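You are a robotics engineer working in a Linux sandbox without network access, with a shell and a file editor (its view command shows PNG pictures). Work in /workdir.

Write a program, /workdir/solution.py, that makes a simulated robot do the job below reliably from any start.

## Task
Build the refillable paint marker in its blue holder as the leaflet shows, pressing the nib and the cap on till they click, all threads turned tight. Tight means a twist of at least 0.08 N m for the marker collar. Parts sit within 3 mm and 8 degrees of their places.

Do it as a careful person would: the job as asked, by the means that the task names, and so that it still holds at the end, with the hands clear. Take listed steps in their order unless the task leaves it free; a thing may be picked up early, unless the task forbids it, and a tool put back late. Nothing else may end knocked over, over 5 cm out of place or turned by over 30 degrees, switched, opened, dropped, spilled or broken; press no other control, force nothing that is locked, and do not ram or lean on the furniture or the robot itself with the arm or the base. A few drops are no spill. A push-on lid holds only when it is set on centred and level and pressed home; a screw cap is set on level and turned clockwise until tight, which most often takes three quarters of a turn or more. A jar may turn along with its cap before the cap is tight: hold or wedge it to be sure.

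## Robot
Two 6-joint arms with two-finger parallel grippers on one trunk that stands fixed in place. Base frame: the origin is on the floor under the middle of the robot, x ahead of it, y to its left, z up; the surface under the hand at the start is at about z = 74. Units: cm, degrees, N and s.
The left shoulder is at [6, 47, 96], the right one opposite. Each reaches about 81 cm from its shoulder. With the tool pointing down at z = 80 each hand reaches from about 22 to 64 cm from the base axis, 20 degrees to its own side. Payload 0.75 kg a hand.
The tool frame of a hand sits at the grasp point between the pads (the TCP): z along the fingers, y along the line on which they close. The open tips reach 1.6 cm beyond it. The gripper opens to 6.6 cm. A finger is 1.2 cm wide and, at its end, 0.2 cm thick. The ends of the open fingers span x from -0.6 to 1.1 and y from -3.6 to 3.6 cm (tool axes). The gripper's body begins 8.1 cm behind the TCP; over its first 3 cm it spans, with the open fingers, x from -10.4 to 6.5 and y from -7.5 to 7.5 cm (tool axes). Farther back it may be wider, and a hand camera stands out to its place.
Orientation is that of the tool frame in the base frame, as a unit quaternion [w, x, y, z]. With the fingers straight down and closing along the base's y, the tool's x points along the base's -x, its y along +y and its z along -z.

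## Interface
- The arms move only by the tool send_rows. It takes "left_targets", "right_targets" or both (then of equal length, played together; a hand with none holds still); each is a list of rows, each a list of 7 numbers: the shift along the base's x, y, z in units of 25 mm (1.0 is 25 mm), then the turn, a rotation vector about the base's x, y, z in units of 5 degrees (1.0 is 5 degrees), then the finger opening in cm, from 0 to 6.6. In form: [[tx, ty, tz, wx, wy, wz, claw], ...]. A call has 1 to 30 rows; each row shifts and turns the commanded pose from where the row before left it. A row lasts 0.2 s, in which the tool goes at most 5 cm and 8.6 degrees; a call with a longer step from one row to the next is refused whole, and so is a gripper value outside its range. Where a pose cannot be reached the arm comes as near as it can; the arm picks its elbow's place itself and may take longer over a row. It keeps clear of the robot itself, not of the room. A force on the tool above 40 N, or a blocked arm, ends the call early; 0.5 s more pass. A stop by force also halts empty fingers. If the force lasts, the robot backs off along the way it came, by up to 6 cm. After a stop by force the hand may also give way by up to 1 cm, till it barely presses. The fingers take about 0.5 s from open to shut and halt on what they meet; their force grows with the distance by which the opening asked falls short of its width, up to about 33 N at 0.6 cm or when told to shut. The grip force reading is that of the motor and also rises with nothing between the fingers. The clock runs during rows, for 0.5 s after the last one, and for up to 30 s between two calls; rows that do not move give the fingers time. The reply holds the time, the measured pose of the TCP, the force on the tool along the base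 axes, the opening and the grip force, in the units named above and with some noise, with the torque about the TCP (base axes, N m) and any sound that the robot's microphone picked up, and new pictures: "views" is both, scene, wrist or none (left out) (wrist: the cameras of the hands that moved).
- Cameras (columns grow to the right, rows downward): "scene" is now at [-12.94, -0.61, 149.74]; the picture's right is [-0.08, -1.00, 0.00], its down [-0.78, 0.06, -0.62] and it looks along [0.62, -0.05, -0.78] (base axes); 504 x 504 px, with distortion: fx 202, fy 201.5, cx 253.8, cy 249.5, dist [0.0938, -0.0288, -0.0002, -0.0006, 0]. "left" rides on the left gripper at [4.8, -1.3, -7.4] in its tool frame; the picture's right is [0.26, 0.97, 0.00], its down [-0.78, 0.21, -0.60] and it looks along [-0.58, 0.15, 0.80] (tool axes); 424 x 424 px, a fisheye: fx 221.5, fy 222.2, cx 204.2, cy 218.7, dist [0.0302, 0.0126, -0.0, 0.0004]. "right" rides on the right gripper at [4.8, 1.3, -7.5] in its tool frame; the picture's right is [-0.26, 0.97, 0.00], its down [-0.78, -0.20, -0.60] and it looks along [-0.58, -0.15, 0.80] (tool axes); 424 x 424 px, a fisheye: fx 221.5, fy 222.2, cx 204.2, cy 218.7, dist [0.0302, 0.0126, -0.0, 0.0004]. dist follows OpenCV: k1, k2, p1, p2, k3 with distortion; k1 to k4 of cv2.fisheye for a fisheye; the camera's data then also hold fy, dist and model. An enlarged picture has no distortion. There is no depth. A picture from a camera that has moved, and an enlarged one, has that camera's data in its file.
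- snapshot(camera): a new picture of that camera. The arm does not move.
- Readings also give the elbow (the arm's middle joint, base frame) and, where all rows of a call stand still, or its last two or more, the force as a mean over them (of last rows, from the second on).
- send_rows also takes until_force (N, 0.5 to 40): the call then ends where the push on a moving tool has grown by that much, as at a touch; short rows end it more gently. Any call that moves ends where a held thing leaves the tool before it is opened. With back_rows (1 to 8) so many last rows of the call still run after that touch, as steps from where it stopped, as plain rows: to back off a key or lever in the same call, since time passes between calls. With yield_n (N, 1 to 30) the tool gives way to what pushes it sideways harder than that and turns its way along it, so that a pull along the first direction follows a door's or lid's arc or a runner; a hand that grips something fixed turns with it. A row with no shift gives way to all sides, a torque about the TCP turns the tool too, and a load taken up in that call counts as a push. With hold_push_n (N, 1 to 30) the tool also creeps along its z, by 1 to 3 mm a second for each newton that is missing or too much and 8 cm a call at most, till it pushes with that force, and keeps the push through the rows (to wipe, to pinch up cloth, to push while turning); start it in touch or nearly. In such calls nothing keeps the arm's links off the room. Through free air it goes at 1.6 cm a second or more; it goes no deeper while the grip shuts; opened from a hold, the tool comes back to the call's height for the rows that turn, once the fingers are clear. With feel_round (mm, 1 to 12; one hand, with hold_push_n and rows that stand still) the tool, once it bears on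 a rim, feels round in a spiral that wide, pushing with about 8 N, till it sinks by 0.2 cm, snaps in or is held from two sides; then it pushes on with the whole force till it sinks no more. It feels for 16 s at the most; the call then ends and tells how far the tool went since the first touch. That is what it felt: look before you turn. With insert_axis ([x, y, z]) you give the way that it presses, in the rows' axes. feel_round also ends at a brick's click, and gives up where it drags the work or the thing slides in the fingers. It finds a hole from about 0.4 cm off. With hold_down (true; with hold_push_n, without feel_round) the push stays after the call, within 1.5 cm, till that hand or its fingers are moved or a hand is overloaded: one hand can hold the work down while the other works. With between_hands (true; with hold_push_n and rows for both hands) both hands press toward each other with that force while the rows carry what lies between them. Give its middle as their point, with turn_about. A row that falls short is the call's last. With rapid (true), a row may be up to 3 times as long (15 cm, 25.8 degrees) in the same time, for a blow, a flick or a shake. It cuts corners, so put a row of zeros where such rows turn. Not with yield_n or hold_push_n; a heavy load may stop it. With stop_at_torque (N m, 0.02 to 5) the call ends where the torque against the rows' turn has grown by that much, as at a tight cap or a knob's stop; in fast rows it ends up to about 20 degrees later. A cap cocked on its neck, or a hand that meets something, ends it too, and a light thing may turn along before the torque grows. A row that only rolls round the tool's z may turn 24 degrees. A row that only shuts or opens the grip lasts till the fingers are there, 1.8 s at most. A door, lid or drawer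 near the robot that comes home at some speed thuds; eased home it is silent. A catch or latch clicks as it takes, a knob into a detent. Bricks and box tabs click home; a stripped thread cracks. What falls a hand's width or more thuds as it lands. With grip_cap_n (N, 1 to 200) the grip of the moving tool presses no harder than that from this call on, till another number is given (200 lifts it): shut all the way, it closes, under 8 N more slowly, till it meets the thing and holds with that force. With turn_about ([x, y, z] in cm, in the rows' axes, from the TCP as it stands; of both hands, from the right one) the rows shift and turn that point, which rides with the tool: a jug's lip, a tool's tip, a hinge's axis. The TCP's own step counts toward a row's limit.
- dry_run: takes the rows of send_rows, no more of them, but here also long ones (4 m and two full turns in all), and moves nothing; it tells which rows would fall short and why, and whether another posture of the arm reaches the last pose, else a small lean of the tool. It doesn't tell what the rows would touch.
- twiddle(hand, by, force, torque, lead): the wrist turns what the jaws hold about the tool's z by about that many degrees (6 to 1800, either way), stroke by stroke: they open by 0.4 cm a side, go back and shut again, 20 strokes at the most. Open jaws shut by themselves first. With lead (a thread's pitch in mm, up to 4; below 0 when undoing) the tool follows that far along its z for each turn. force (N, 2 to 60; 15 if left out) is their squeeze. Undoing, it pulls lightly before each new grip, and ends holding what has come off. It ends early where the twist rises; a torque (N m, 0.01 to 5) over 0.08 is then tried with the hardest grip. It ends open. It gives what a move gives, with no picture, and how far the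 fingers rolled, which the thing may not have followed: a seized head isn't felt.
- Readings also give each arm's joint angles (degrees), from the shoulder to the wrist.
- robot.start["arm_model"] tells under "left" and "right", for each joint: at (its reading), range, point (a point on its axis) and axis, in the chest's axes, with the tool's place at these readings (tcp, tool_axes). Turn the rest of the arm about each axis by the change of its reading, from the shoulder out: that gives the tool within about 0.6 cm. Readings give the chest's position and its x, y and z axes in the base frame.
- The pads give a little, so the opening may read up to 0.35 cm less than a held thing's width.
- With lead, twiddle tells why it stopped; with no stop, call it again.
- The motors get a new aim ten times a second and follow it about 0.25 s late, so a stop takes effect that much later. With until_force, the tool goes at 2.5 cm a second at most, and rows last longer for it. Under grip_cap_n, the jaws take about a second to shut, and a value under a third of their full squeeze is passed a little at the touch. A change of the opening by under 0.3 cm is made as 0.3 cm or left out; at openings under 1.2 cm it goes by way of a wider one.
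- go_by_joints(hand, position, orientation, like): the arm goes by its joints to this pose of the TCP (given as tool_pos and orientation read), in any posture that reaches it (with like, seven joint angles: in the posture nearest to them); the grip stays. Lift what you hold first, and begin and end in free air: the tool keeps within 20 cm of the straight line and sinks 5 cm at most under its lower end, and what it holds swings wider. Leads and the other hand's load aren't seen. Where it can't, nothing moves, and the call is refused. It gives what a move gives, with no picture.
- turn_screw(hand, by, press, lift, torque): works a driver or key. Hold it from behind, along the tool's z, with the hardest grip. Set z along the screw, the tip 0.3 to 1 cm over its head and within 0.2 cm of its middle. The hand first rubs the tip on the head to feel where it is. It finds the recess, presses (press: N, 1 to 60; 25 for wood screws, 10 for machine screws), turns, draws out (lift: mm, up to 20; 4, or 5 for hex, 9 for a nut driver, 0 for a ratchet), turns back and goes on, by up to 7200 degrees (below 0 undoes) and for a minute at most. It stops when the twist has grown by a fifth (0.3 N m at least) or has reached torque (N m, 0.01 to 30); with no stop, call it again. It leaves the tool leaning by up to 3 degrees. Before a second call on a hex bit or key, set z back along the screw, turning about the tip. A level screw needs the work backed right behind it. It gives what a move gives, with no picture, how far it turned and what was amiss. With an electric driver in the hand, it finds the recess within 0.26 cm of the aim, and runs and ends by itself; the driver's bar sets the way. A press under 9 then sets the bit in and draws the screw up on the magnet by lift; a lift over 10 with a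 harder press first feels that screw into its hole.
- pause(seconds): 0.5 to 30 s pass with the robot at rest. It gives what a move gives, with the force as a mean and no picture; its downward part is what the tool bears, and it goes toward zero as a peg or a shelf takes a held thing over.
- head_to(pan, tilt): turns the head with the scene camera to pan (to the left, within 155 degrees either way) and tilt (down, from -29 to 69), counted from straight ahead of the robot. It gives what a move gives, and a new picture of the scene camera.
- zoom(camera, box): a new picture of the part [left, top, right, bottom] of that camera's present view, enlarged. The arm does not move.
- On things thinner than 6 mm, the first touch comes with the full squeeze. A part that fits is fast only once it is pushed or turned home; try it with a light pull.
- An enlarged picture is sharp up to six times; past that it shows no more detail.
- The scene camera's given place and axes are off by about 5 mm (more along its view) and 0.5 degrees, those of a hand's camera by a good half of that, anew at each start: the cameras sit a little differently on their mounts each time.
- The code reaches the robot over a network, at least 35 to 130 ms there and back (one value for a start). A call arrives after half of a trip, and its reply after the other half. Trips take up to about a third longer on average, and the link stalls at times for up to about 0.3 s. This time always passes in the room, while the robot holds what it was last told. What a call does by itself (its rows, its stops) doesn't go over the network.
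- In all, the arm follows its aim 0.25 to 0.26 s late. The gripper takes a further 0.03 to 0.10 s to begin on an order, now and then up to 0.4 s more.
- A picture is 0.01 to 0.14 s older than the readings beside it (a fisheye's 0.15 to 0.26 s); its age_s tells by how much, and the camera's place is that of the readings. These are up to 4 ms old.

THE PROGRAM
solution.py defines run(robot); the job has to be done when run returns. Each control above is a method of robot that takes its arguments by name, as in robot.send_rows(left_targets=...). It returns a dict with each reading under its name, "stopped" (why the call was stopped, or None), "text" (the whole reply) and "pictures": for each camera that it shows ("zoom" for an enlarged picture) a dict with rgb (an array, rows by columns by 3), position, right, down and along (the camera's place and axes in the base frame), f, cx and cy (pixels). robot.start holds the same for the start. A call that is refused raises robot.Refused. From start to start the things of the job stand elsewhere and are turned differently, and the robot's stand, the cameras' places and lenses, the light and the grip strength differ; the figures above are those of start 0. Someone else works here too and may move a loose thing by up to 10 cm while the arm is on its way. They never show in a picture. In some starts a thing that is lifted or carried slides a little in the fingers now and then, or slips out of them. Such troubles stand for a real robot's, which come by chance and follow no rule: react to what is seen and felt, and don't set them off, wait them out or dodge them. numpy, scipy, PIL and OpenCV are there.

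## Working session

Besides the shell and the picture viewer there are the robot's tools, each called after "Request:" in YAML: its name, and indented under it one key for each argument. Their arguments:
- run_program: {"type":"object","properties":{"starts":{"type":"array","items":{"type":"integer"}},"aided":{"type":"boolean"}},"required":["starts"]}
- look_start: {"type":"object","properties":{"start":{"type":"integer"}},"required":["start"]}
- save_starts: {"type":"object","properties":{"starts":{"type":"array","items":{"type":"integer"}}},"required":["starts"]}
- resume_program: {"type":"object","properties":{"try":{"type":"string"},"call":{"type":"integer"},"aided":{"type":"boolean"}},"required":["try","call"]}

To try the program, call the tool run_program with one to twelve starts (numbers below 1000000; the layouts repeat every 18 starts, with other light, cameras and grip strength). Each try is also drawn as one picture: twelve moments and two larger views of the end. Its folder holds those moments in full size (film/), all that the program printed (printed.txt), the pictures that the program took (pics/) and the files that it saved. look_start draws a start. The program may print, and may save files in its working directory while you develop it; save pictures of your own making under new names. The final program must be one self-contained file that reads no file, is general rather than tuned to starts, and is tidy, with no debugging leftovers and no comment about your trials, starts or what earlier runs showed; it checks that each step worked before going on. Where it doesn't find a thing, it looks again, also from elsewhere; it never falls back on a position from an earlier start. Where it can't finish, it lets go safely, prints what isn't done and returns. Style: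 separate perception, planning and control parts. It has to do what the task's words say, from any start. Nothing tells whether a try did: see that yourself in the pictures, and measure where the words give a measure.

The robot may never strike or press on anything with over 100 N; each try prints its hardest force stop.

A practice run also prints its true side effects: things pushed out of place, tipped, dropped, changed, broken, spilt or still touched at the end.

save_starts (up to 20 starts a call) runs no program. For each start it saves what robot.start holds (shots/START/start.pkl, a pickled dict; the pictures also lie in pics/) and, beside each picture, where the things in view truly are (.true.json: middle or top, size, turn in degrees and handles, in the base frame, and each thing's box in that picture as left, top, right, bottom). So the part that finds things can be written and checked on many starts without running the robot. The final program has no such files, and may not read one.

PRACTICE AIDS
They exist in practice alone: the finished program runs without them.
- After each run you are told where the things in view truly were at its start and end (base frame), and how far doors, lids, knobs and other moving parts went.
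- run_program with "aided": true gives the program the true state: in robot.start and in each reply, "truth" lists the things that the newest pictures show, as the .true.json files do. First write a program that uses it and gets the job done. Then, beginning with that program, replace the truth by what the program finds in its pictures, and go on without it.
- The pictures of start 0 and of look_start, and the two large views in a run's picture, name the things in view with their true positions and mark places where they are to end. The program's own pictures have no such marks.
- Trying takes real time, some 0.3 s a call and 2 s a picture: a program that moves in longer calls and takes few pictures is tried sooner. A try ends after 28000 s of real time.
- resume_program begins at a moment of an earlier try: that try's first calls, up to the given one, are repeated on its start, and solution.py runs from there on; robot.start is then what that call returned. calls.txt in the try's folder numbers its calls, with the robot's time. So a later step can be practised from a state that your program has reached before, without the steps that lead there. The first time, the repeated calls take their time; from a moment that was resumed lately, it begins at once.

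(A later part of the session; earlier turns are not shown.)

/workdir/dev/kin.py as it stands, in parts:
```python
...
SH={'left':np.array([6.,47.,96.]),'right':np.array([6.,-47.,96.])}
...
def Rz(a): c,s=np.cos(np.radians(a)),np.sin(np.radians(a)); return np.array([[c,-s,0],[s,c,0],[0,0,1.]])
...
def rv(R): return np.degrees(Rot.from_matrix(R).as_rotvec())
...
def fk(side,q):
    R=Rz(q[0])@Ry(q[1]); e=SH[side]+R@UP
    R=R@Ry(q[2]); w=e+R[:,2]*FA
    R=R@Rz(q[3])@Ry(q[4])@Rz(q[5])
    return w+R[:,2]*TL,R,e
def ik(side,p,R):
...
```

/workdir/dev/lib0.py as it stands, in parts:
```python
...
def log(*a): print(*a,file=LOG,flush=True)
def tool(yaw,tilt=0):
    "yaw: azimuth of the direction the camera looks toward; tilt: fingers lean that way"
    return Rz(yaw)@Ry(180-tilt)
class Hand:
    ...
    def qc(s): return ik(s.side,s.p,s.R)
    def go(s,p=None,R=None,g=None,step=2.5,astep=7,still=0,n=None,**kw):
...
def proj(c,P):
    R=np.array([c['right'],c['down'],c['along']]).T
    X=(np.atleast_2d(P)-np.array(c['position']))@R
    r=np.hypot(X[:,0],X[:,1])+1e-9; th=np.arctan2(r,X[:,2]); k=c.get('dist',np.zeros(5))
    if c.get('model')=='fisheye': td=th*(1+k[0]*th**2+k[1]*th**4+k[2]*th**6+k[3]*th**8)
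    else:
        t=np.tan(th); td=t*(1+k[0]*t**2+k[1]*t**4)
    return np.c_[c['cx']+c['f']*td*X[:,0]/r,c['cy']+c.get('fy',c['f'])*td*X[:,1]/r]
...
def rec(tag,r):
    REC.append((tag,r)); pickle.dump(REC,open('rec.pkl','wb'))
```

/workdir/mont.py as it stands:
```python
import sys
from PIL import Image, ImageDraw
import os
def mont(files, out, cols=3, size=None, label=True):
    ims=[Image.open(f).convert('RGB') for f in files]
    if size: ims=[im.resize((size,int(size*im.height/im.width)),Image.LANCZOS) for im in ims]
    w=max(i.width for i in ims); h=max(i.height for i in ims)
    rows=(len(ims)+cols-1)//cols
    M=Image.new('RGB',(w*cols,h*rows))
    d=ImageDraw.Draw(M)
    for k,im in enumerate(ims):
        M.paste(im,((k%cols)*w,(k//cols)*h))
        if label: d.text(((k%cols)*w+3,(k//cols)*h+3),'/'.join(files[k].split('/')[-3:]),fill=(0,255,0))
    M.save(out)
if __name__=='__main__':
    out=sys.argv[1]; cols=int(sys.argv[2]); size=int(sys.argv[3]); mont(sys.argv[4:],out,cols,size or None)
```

View /workdir/tmp/m.png

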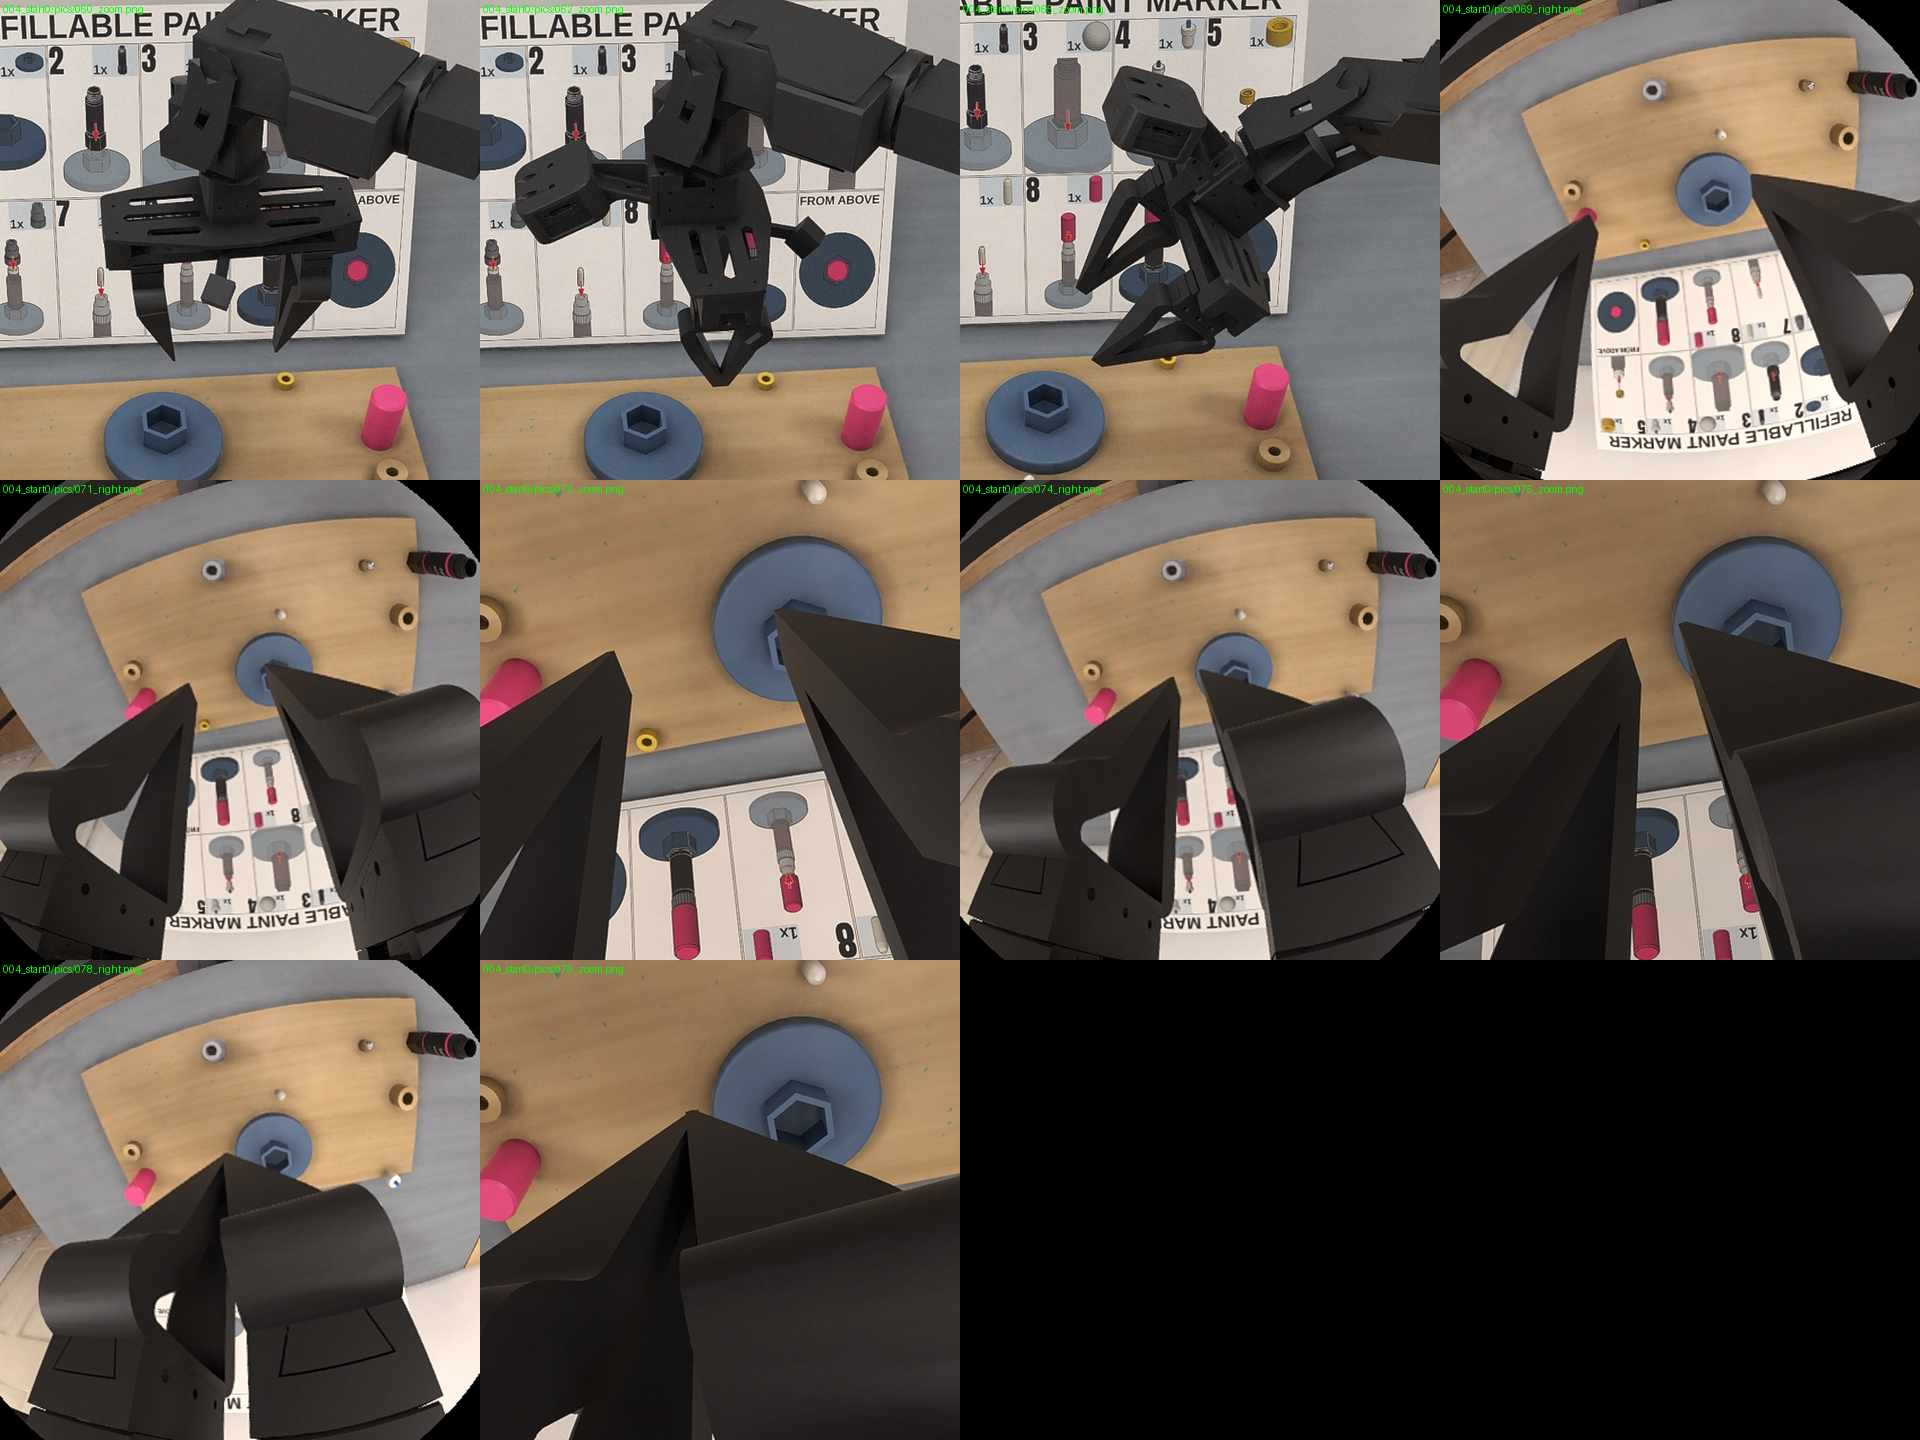

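```bash
cd /workdir && cat > solution.py <<'EOF'
import sys; sys.path.insert(0,'/workdir/dev')
from lib0 import *
def run(robot):
    T={x['name'].split()[-1]:np.array(x['centre']) for x in robot.start['truth']}
    Hs={s:Hand(robot,s) for s in ('left','right')}
    Hs['left'].go([30,32,105],tool(-30))
    def view(side,name,d,el,tilt,half,daz=0):
        H=Hs[side]; P=T[name]
        az=np.degrees(np.arctan2(*(P-SH[side])[[1,0]]))+daz
        R=tool(az,tilt)
        cam=P+Rz(az)@np.array([-np.cos(np.radians(el)),0,np.sin(np.radians(el))])*d
        p=cam-R@np.array([4.8,1.3 if side=='right' else -1.3,-7.5])
        H.go(np.r_[p[:2],max(p[2],96)],R); r=H.go(p+[0,0,.7],still=2,views='wrist')
        c=r['pictures'][side]; rec((name,side,'full'),r)
        u=proj(c,P)[0]
        rec((name,side,'zoom'),robot.zoom(camera=side,box=[u[0]-half,u[1]-half,u[0]+half,u[1]+half]))
        H.go(np.r_[p[:2],max(p[2],96)])
    view('right','cap',14,35,45,65)
    view('right','ring',13,42,40,40)
    view('right','holder',16,45,35,105)
    view('right','nib',13,38,45,55)
    view('right','collar',13,35,45,65)
    view('right','ball',14,42,45,45)
    Hs['right'].go([30,-32,105],tool(30))
    view('left','valve',13,35,45,60)
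    view('left','barrel',17,35,45,85)
    view('left','barrel',14,60,30,75)
EOF
```

```text
(no output)
```

Request:
run_program:
  starts: [0]
  aided: true

```text
start 0: the program crashed; ended at 6 s after 4 calls; force stops 0; side effects: none; picture: runs/005_start0/film.png
truly, at the start (base frame, cm): marker barrel middle [32.3, 14.5, 80.1], turned 68.0 degrees; mixing ball middle [32.5, 6.5, 76.8], turned 90.0 degrees; marker valve middle [51.7, 10.0, 77.2], turned 74.0 degrees; foam ring middle [50.9, -19.3, 75.6], turned -134.0 degrees; marker collar middle [30.1, -11.8, 77.4], turned -166.0 degrees; felt nib middle [36.9, -5.5, 76.8], turned 159.0 degrees; broad marker cap middle [44.2, -26.5, 78.0], turned 100.0 degrees; marker holder middle [44.5, -7.5, 77.1], turned -90.0 degrees; marker parts board middle [39.5, -7.5, 75.8], turned -90.0 degrees; marker leaflet middle [67.2, -11.3, 87.3], turned -91.0 degrees
truly, at the end (base frame, cm): marker barrel middle [32.3, 14.5, 80.1], turned 68.0 degrees; mixing ball middle [32.5, 6.5, 76.8], turned 90.0 degrees; marker valve middle [51.7, 10.0, 77.2], turned 74.0 degrees; foam ring middle [50.9, -19.3, 75.6], turned -134.0 degrees; marker collar middle [30.1, -11.8, 77.4], turned -166.0 degrees; felt nib middle [36.9, -5.5, 76.8], turned 159.0 degrees; broad marker cap middle [44.2, -26.5, 78.0], turned 100.0 degrees; marker holder middle [44.5, -7.5, 77.1], turned -90.0 degrees; marker parts board middle [39.5, -7.5, 75.8], turned -90.0 degrees; marker leaflet middle [67.2, -11.3, 87.3], turned -91.0 degrees
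Traceback (most recent call last):
  File "solution.py", line 18, in run
    view('right','cap',14,35,45,65)
    ~~~~^^^^^^^^^^^^^^^^^^^^^^^^^^^
  File "solution.py", line 16, in view
    rec((name,side,'zoom'),robot.zoom(camera=side,box=[u[0]-half,u[1]-half,u[0]+half,u[1]+half]))
                           ~~~~~~~~~~^^^^^^^^^^^^^^^^^^^^^^^^^^^^^^^^^^^^^^^^^^^^^^^^^^^^^^^^^^^
Refused: -25.34874114237286 is not a number from 0 to 424
```

```bash
cd /workdir && python3 mont.py tmp/m.png 3 636 $(ls runs/005_start0/pics/*zoom.png)
```

```text
ls: cannot access 'runs/005_start0/pics/*zoom.png': No such file or directory
Traceback (most recent call last):
  File "/workdir/mont.py", line 16, in <module>
    out=sys.argv[1]; cols=int(sys.argv[2]); size=int(sys.argv[3]); mont(sys.argv[4:],out,cols,size or None)
                                                                   ~~~~^^^^^^^^^^^^^^^^^^^^^^^^^^^^^^^^^^^^
  File "/workdir/mont.py", line 7, in mont
    w=max(i.width for i in ims); h=max(i.height for i in ims)
ValueError: max() iterable argument is empty
```

View /workdir/tmp/m.png

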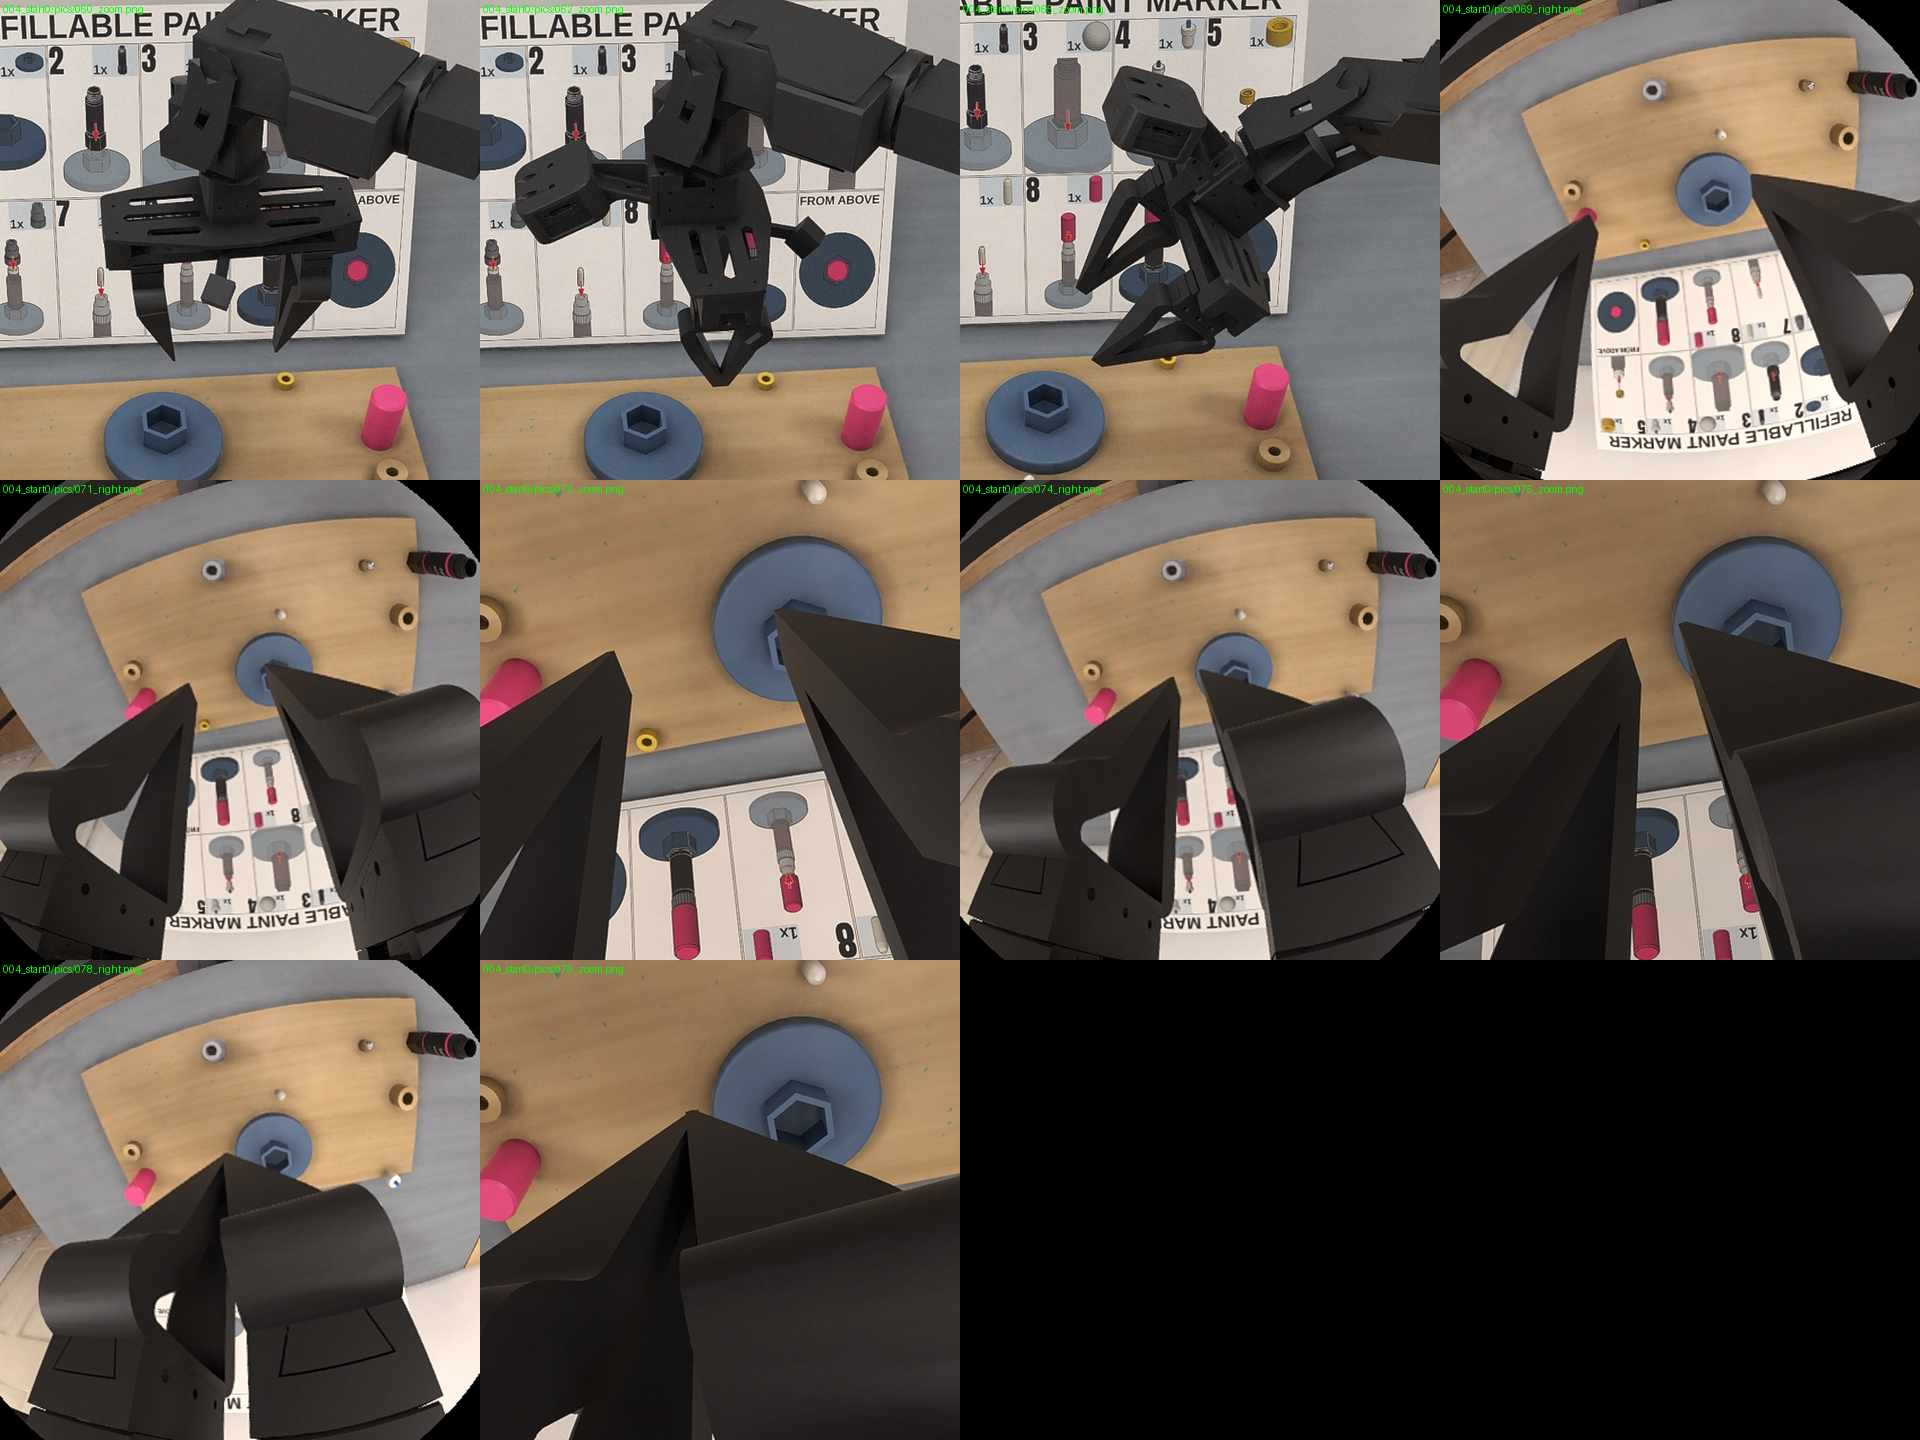

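```bash
cd /workdir && python3 -c "
import pickle
r=pickle.load(open('runs/005_start0/rec.pkl','rb'))[0][1]
print(r['text'][:1500]); c=r['pictures']['right']; print({k:v for k,v in c.items() if k!='rgb'})"; cat runs/005_start0/calls.txt
```

```text
clock: 6.3
left_tool_pos: [29.96, 31.92, 105.22]
left_orientation: [-0.005, 0.257, 0.966, -0.008]
left_wrist_force: [3.5, -2.8, 1.2]
left_moment: [-0.02, -0.07, 0.02]
left_gripper_width: 6.6
left_gripper_force: 0.2
left_joint angles: [31.5, -14.2, 0.0, 106.7, 1.0, 87.7, 1.6]
left_elbow: [4.69, 47.81, 126.49]
right_tool_pos: [42.44, -28.77, 91.64]
right_orientation: [0.37, -0.235, 0.894, 0.096]
right_wrist_force: [0.6, -0.4, -0.1]
right_moment: [0.01, 0.13, 0.12]
right_gripper_width: 6.6
right_gripper_force: 0.1
right_joint angles: [25.1, -2.4, 0.0, 135.4, 55.0, 3.5, -58.1]
right_elbow: [10.3, -44.98, 126.22]
right hand out of reach, approached as far as the arm can: row 3 (row 3: the arm can't take that pose from this posture; short by 1.8 cm and 0.0 degrees)
right joints allow a turn about the tool's z of: [260.0, -120.0]
chest position: [0.0, -0.0, 95.98]
chest axes: [[1.0, 0.0, 0.0], [0.0, 1.0, 0.0], [0.0, 0.0, 1.0]]
head pan, tilt: [-4.5, 51.4]
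{'position': array([ 34.24, -31.94,  93.52]), 'right': array([-0.3167,  0.9314,  0.1795]), 'down': array([ 0.2095, -0.1158,  0.9709]), 'along': array([ 0.925 ,  0.3451, -0.1584]), 'f': 221.5, 'cx': 204.2, 'cy': 218.7, 'fy': 222.2, 'dist': array([ 0.0302,  0.0126, -0.    ,  0.0004]), 'model': 'fisheye', 'age_s': 0.201}
1 2.6 s send_rows
2 4.9 s send_rows
3 6.3 s send_rows
```

```bash
cd /workdir && cat >> dev/lib0.py <<'EOF'
def goj(H,p,R,still=0,**kw):
    q0=H.qc(); q1=ik(H.side,np.array(p,float),R); assert q1 is not None and q1[4]>8,(p,q1)
    for n in range(1,200):
        P=[fk(H.side,q0+(q1-q0)*k/n)[:2] for k in range(n+1)]
        rows=[[float(x) for x in np.r_[(b[0]-a[0])/2.5,rv(b[1]@a[1].T)/5,H.g]] for a,b in zip(P,P[1:])]
        A=np.array(rows)
        if np.linalg.norm(A[:,:3],axis=1).max()<1.2 and np.linalg.norm(A[:,3:6],axis=1).max()<1.5 and np.abs(q1-q0).max()/n<9: break
    rows+=[[0]*6+[H.g]]*still
    for k in range(0,len(rows),30): H.r=H.robot.send_rows(**{H.side+'_targets':rows[k:k+30]},**kw)
    H.p,H.R=P[-1]
    if 'reach' in H.r['text'] or H.r['stopped']: log(H.r['text'])
    return H.r
def zoomat(robot,cam,u,half,n=424):
    u=np.clip(u,half,n-half)
    return robot.zoom(camera=cam,box=[float(x) for x in (u[0]-half,u[1]-half,u[0]+half,u[1]+half)])
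EOF
cat > solution.py <<'EOF'
import sys; sys.path.insert(0,'/workdir/dev')
from lib0 import *
def run(robot):
    T={x['name'].split()[-1]:np.array(x['centre']) for x in robot.start['truth']}
    Hs={s:Hand(robot,s) for s in ('left','right')}
    Hs['left'].go([30,32,105],tool(-30))
    def view(side,name,d,el,tilt,half,daz=0):
        H=Hs[side]; P=T[name]
        az=np.degrees(np.arctan2(*(P-SH[side])[[1,0]]))+daz
        while True:
            R=tool(az,tilt)
            cam=P+Rz(az)@np.array([-np.cos(np.radians(el)),0,np.sin(np.radians(el))])*d
            p=cam-R@np.array([4.8,1.3 if side=='right' else -1.3,-7.5])
            if ik(side,p,R)[4]>15: break
            tilt-=2
        while p[2]<79: p[2]+=.5
        log(name,tilt,p)
        goj(H,np.r_[p[:2],max(p[2],94)],R); r=goj(H,p+[0,0,.7],R,still=2,views='wrist')
        c=r['pictures'][side]; rec((name,side,'full'),r)
        u=proj(c,P)[0]
        rec((name,side,'zoom'),zoomat(robot,side,u,half))
        goj(H,np.r_[p[:2],max(p[2],94)],R)
    view('right','cap',14,35,35,65)
    view('right','ring',13,42,35,40)
    view('right','holder',16,45,30,105)
    view('right','nib',13,38,35,55)
    view('right','collar',13,35,35,65)
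    view('right','ball',14,42,35,45)
    goj(Hs['right'],[30,-32,105],tool(30))
    view('left','valve',13,35,40,60)
    view('left','barrel',17,35,35,85)
    view('left','barrel',14,60,25,75)
EOF
```

```text
(no output)
```

Request:
run_program:
  starts: [0]
  aided: true

```text
start 0: the program ran to its end; ended at 54 s after 38 calls; force stops 0; side effects: none; picture: runs/006_start0/film.png
truly, at the start (base frame, cm): marker barrel middle [32.3, 14.5, 80.1], turned 68.0 degrees; mixing ball middle [32.5, 6.5, 76.8], turned 90.0 degrees; marker valve middle [51.7, 10.0, 77.2], turned 74.0 degrees; foam ring middle [50.9, -19.3, 75.6], turned -134.0 degrees; marker collar middle [30.1, -11.8, 77.4], turned -166.0 degrees; felt nib middle [36.9, -5.5, 76.8], turned 159.0 degrees; broad marker cap middle [44.2, -26.5, 78.0], turned 100.0 degrees; marker holder middle [44.5, -7.5, 77.1], turned -90.0 degrees; marker parts board middle [39.5, -7.5, 75.8], turned -90.0 degrees; marker leaflet middle [67.2, -11.3, 87.3], turned -91.0 degrees
truly, at the end (base frame, cm): marker barrel middle [32.3, 14.5, 80.1], turned 68.0 degrees; mixing ball middle [32.5, 6.5, 76.8], turned 90.0 degrees; marker valve middle [51.7, 10.0, 77.2], turned 74.0 degrees; foam ring middle [50.9, -19.3, 75.6], turned -134.0 degrees; marker collar middle [30.1, -11.8, 77.4], turned -166.0 degrees; broad marker cap middle [47.6, -18.4, 76.7], turned 158.0 degrees; marker parts board middle [39.5, -7.5, 75.8], turned -90.0 degrees; marker holder middle [44.5, -7.5, 77.1], turned -90.0 degrees; marker leaflet middle [67.2, -11.3, 87.3], turned -91.0 degrees
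```

```bash
cd /workdir && cat runs/006_start0/log.txt | cut -c1-200 | head -30; rm tmp/m.png; python3 mont.py tmp/m.png 3 560 $(ls runs/006_start0/pics/*zoom.png)
```

```text
cap 21 [ 41.03 -29.68  80.75]
ring 29 [ 50.03 -21.37  80.07]
holder 30 [ 43.05 -10.85  84.32]
nib 27 [36.41 -8.33 80.3 ]
collar 19 [ 29.1  -15.56  79.33]
ball 35 [32.7   3.98 82.78]
valve 34 [50.59 12.57 81.12]
barrel 25 [29.28 20.3  85.08]
barrel 25 [33.64 14.91 87.46]
```

View /workdir/tmp/m.png

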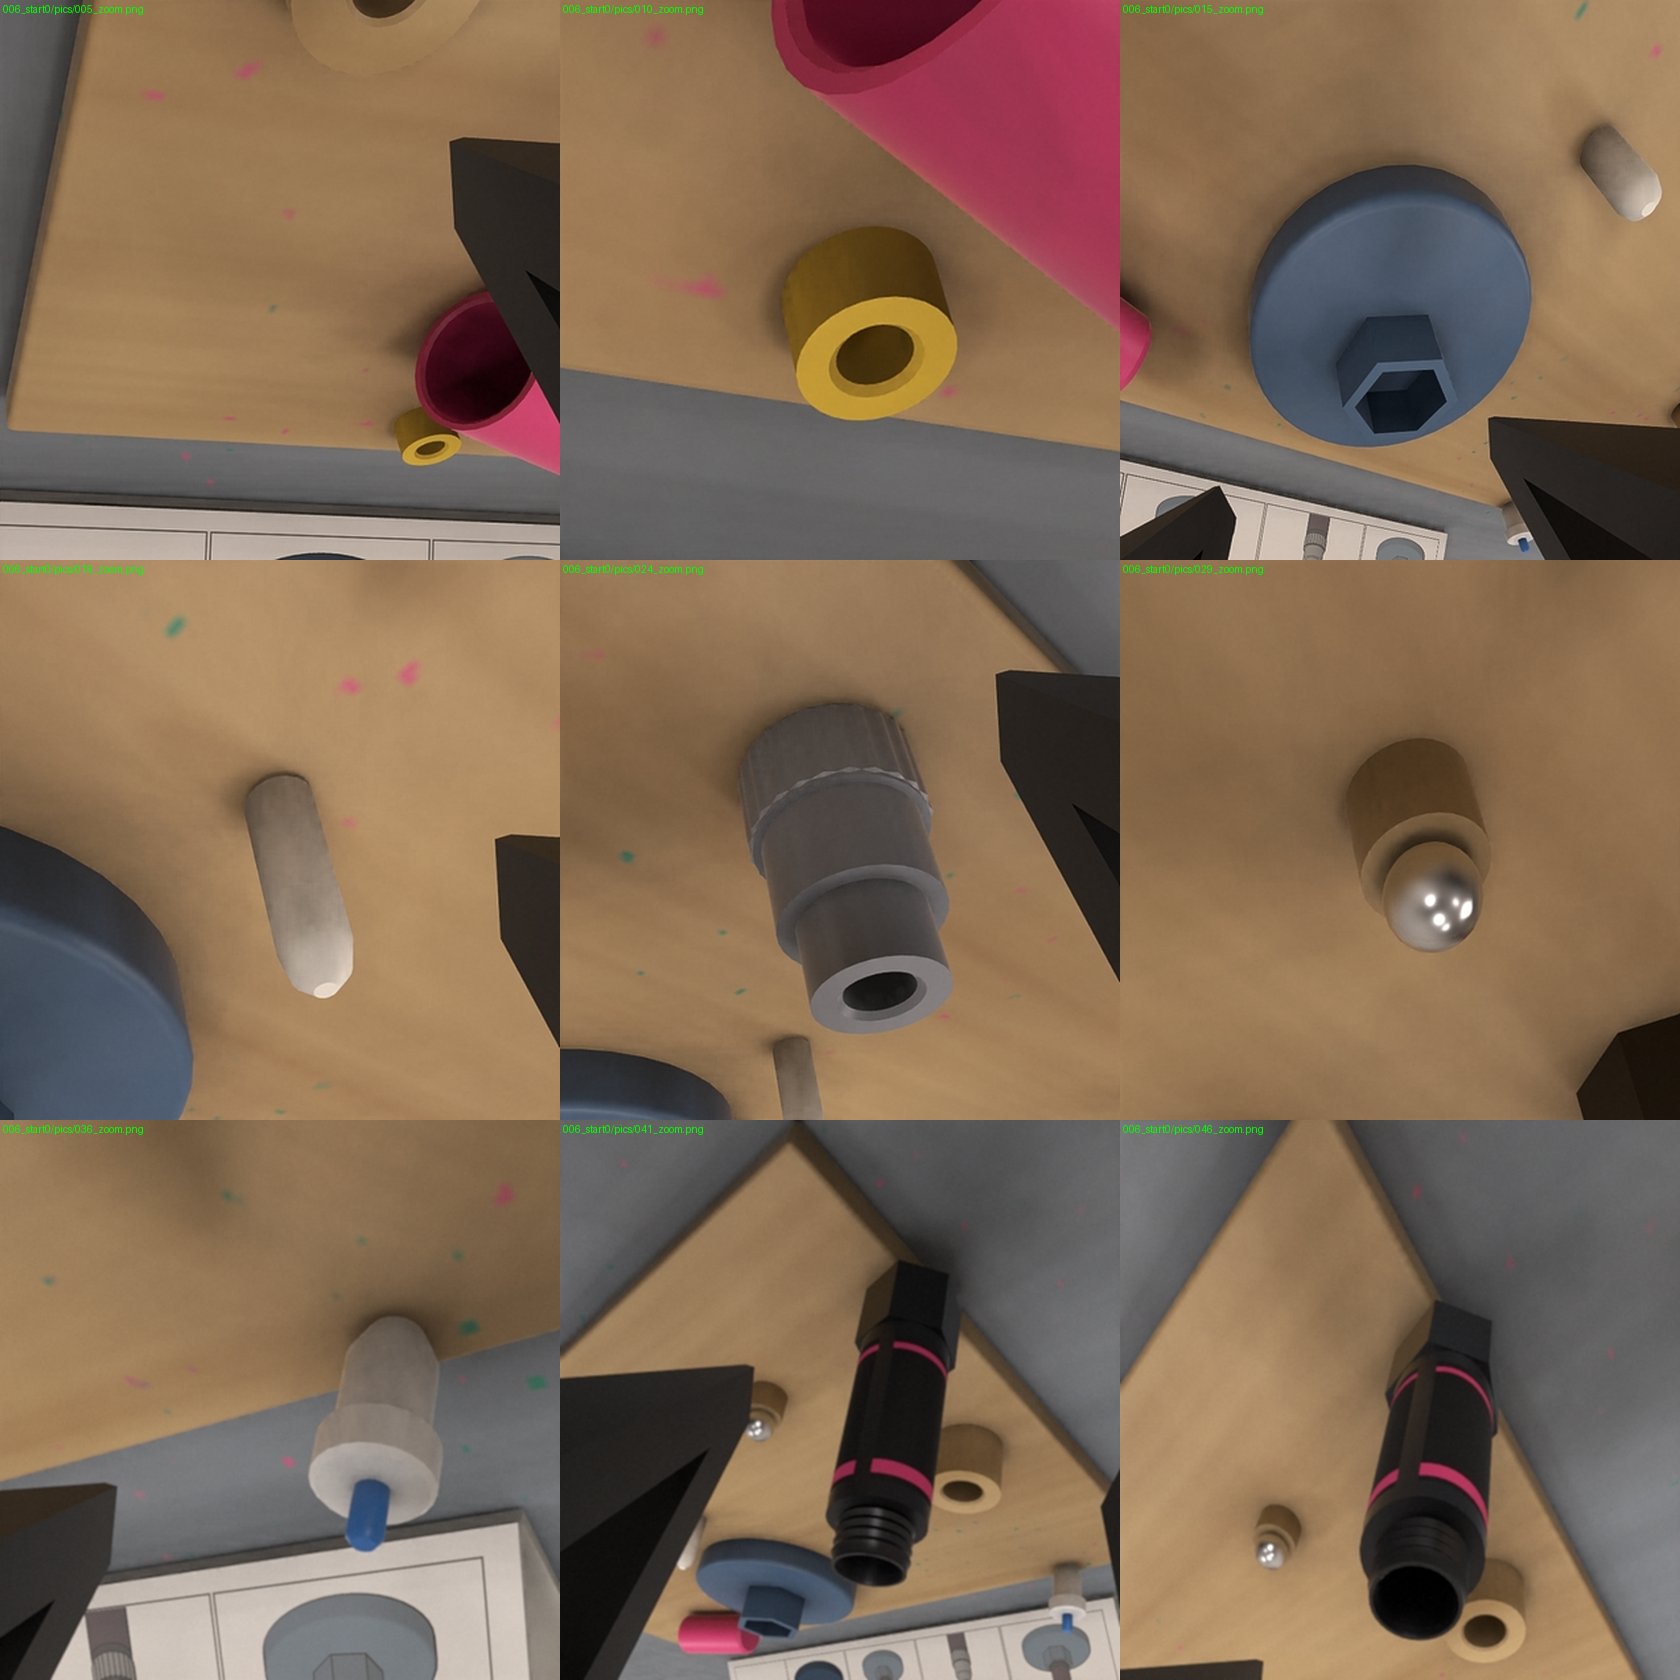

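```bash
cd /workdir && ls runs/006_start0/film; head -6 runs/006_start0/calls.txt; python3 - <<'EOF'
from PIL import Image
import glob
f=sorted(glob.glob('/workdir/runs/006_start0/film/*.png'))[:3]
M=Image.new('RGB',(1500,424))
for k,x in enumerate(f[1:]):
    im=Image.open(x); print(im.size); s=im.width/504
    M.paste(im.crop((int(230*s),int(180*s),int(350*s),int(282*s))).resize((500,424),Image.LANCZOS),(500*k,0))
M.paste(Image.open(sorted(glob.glob('/workdir/runs/006_start0/pics/*right.png'))[1]),(1000,0))
M.save('/workdir/tmp/m.png')
EOF
```

```text
00_0s.png
01_6s.png
02_12s.png
03_17s.png
04_24s.png
05_29s.png
06_29s.png
07_34s.png
08_41s.png
09_47s.png
10_52s.png
11_54s.png
1 2.6 s send_rows
2 4.3 s send_rows
3 6.3 s send_rows
4 6.4 s zoom
5 8.1 s send_rows
6 9.8 s send_rows
(640, 400)
(640, 400)
```

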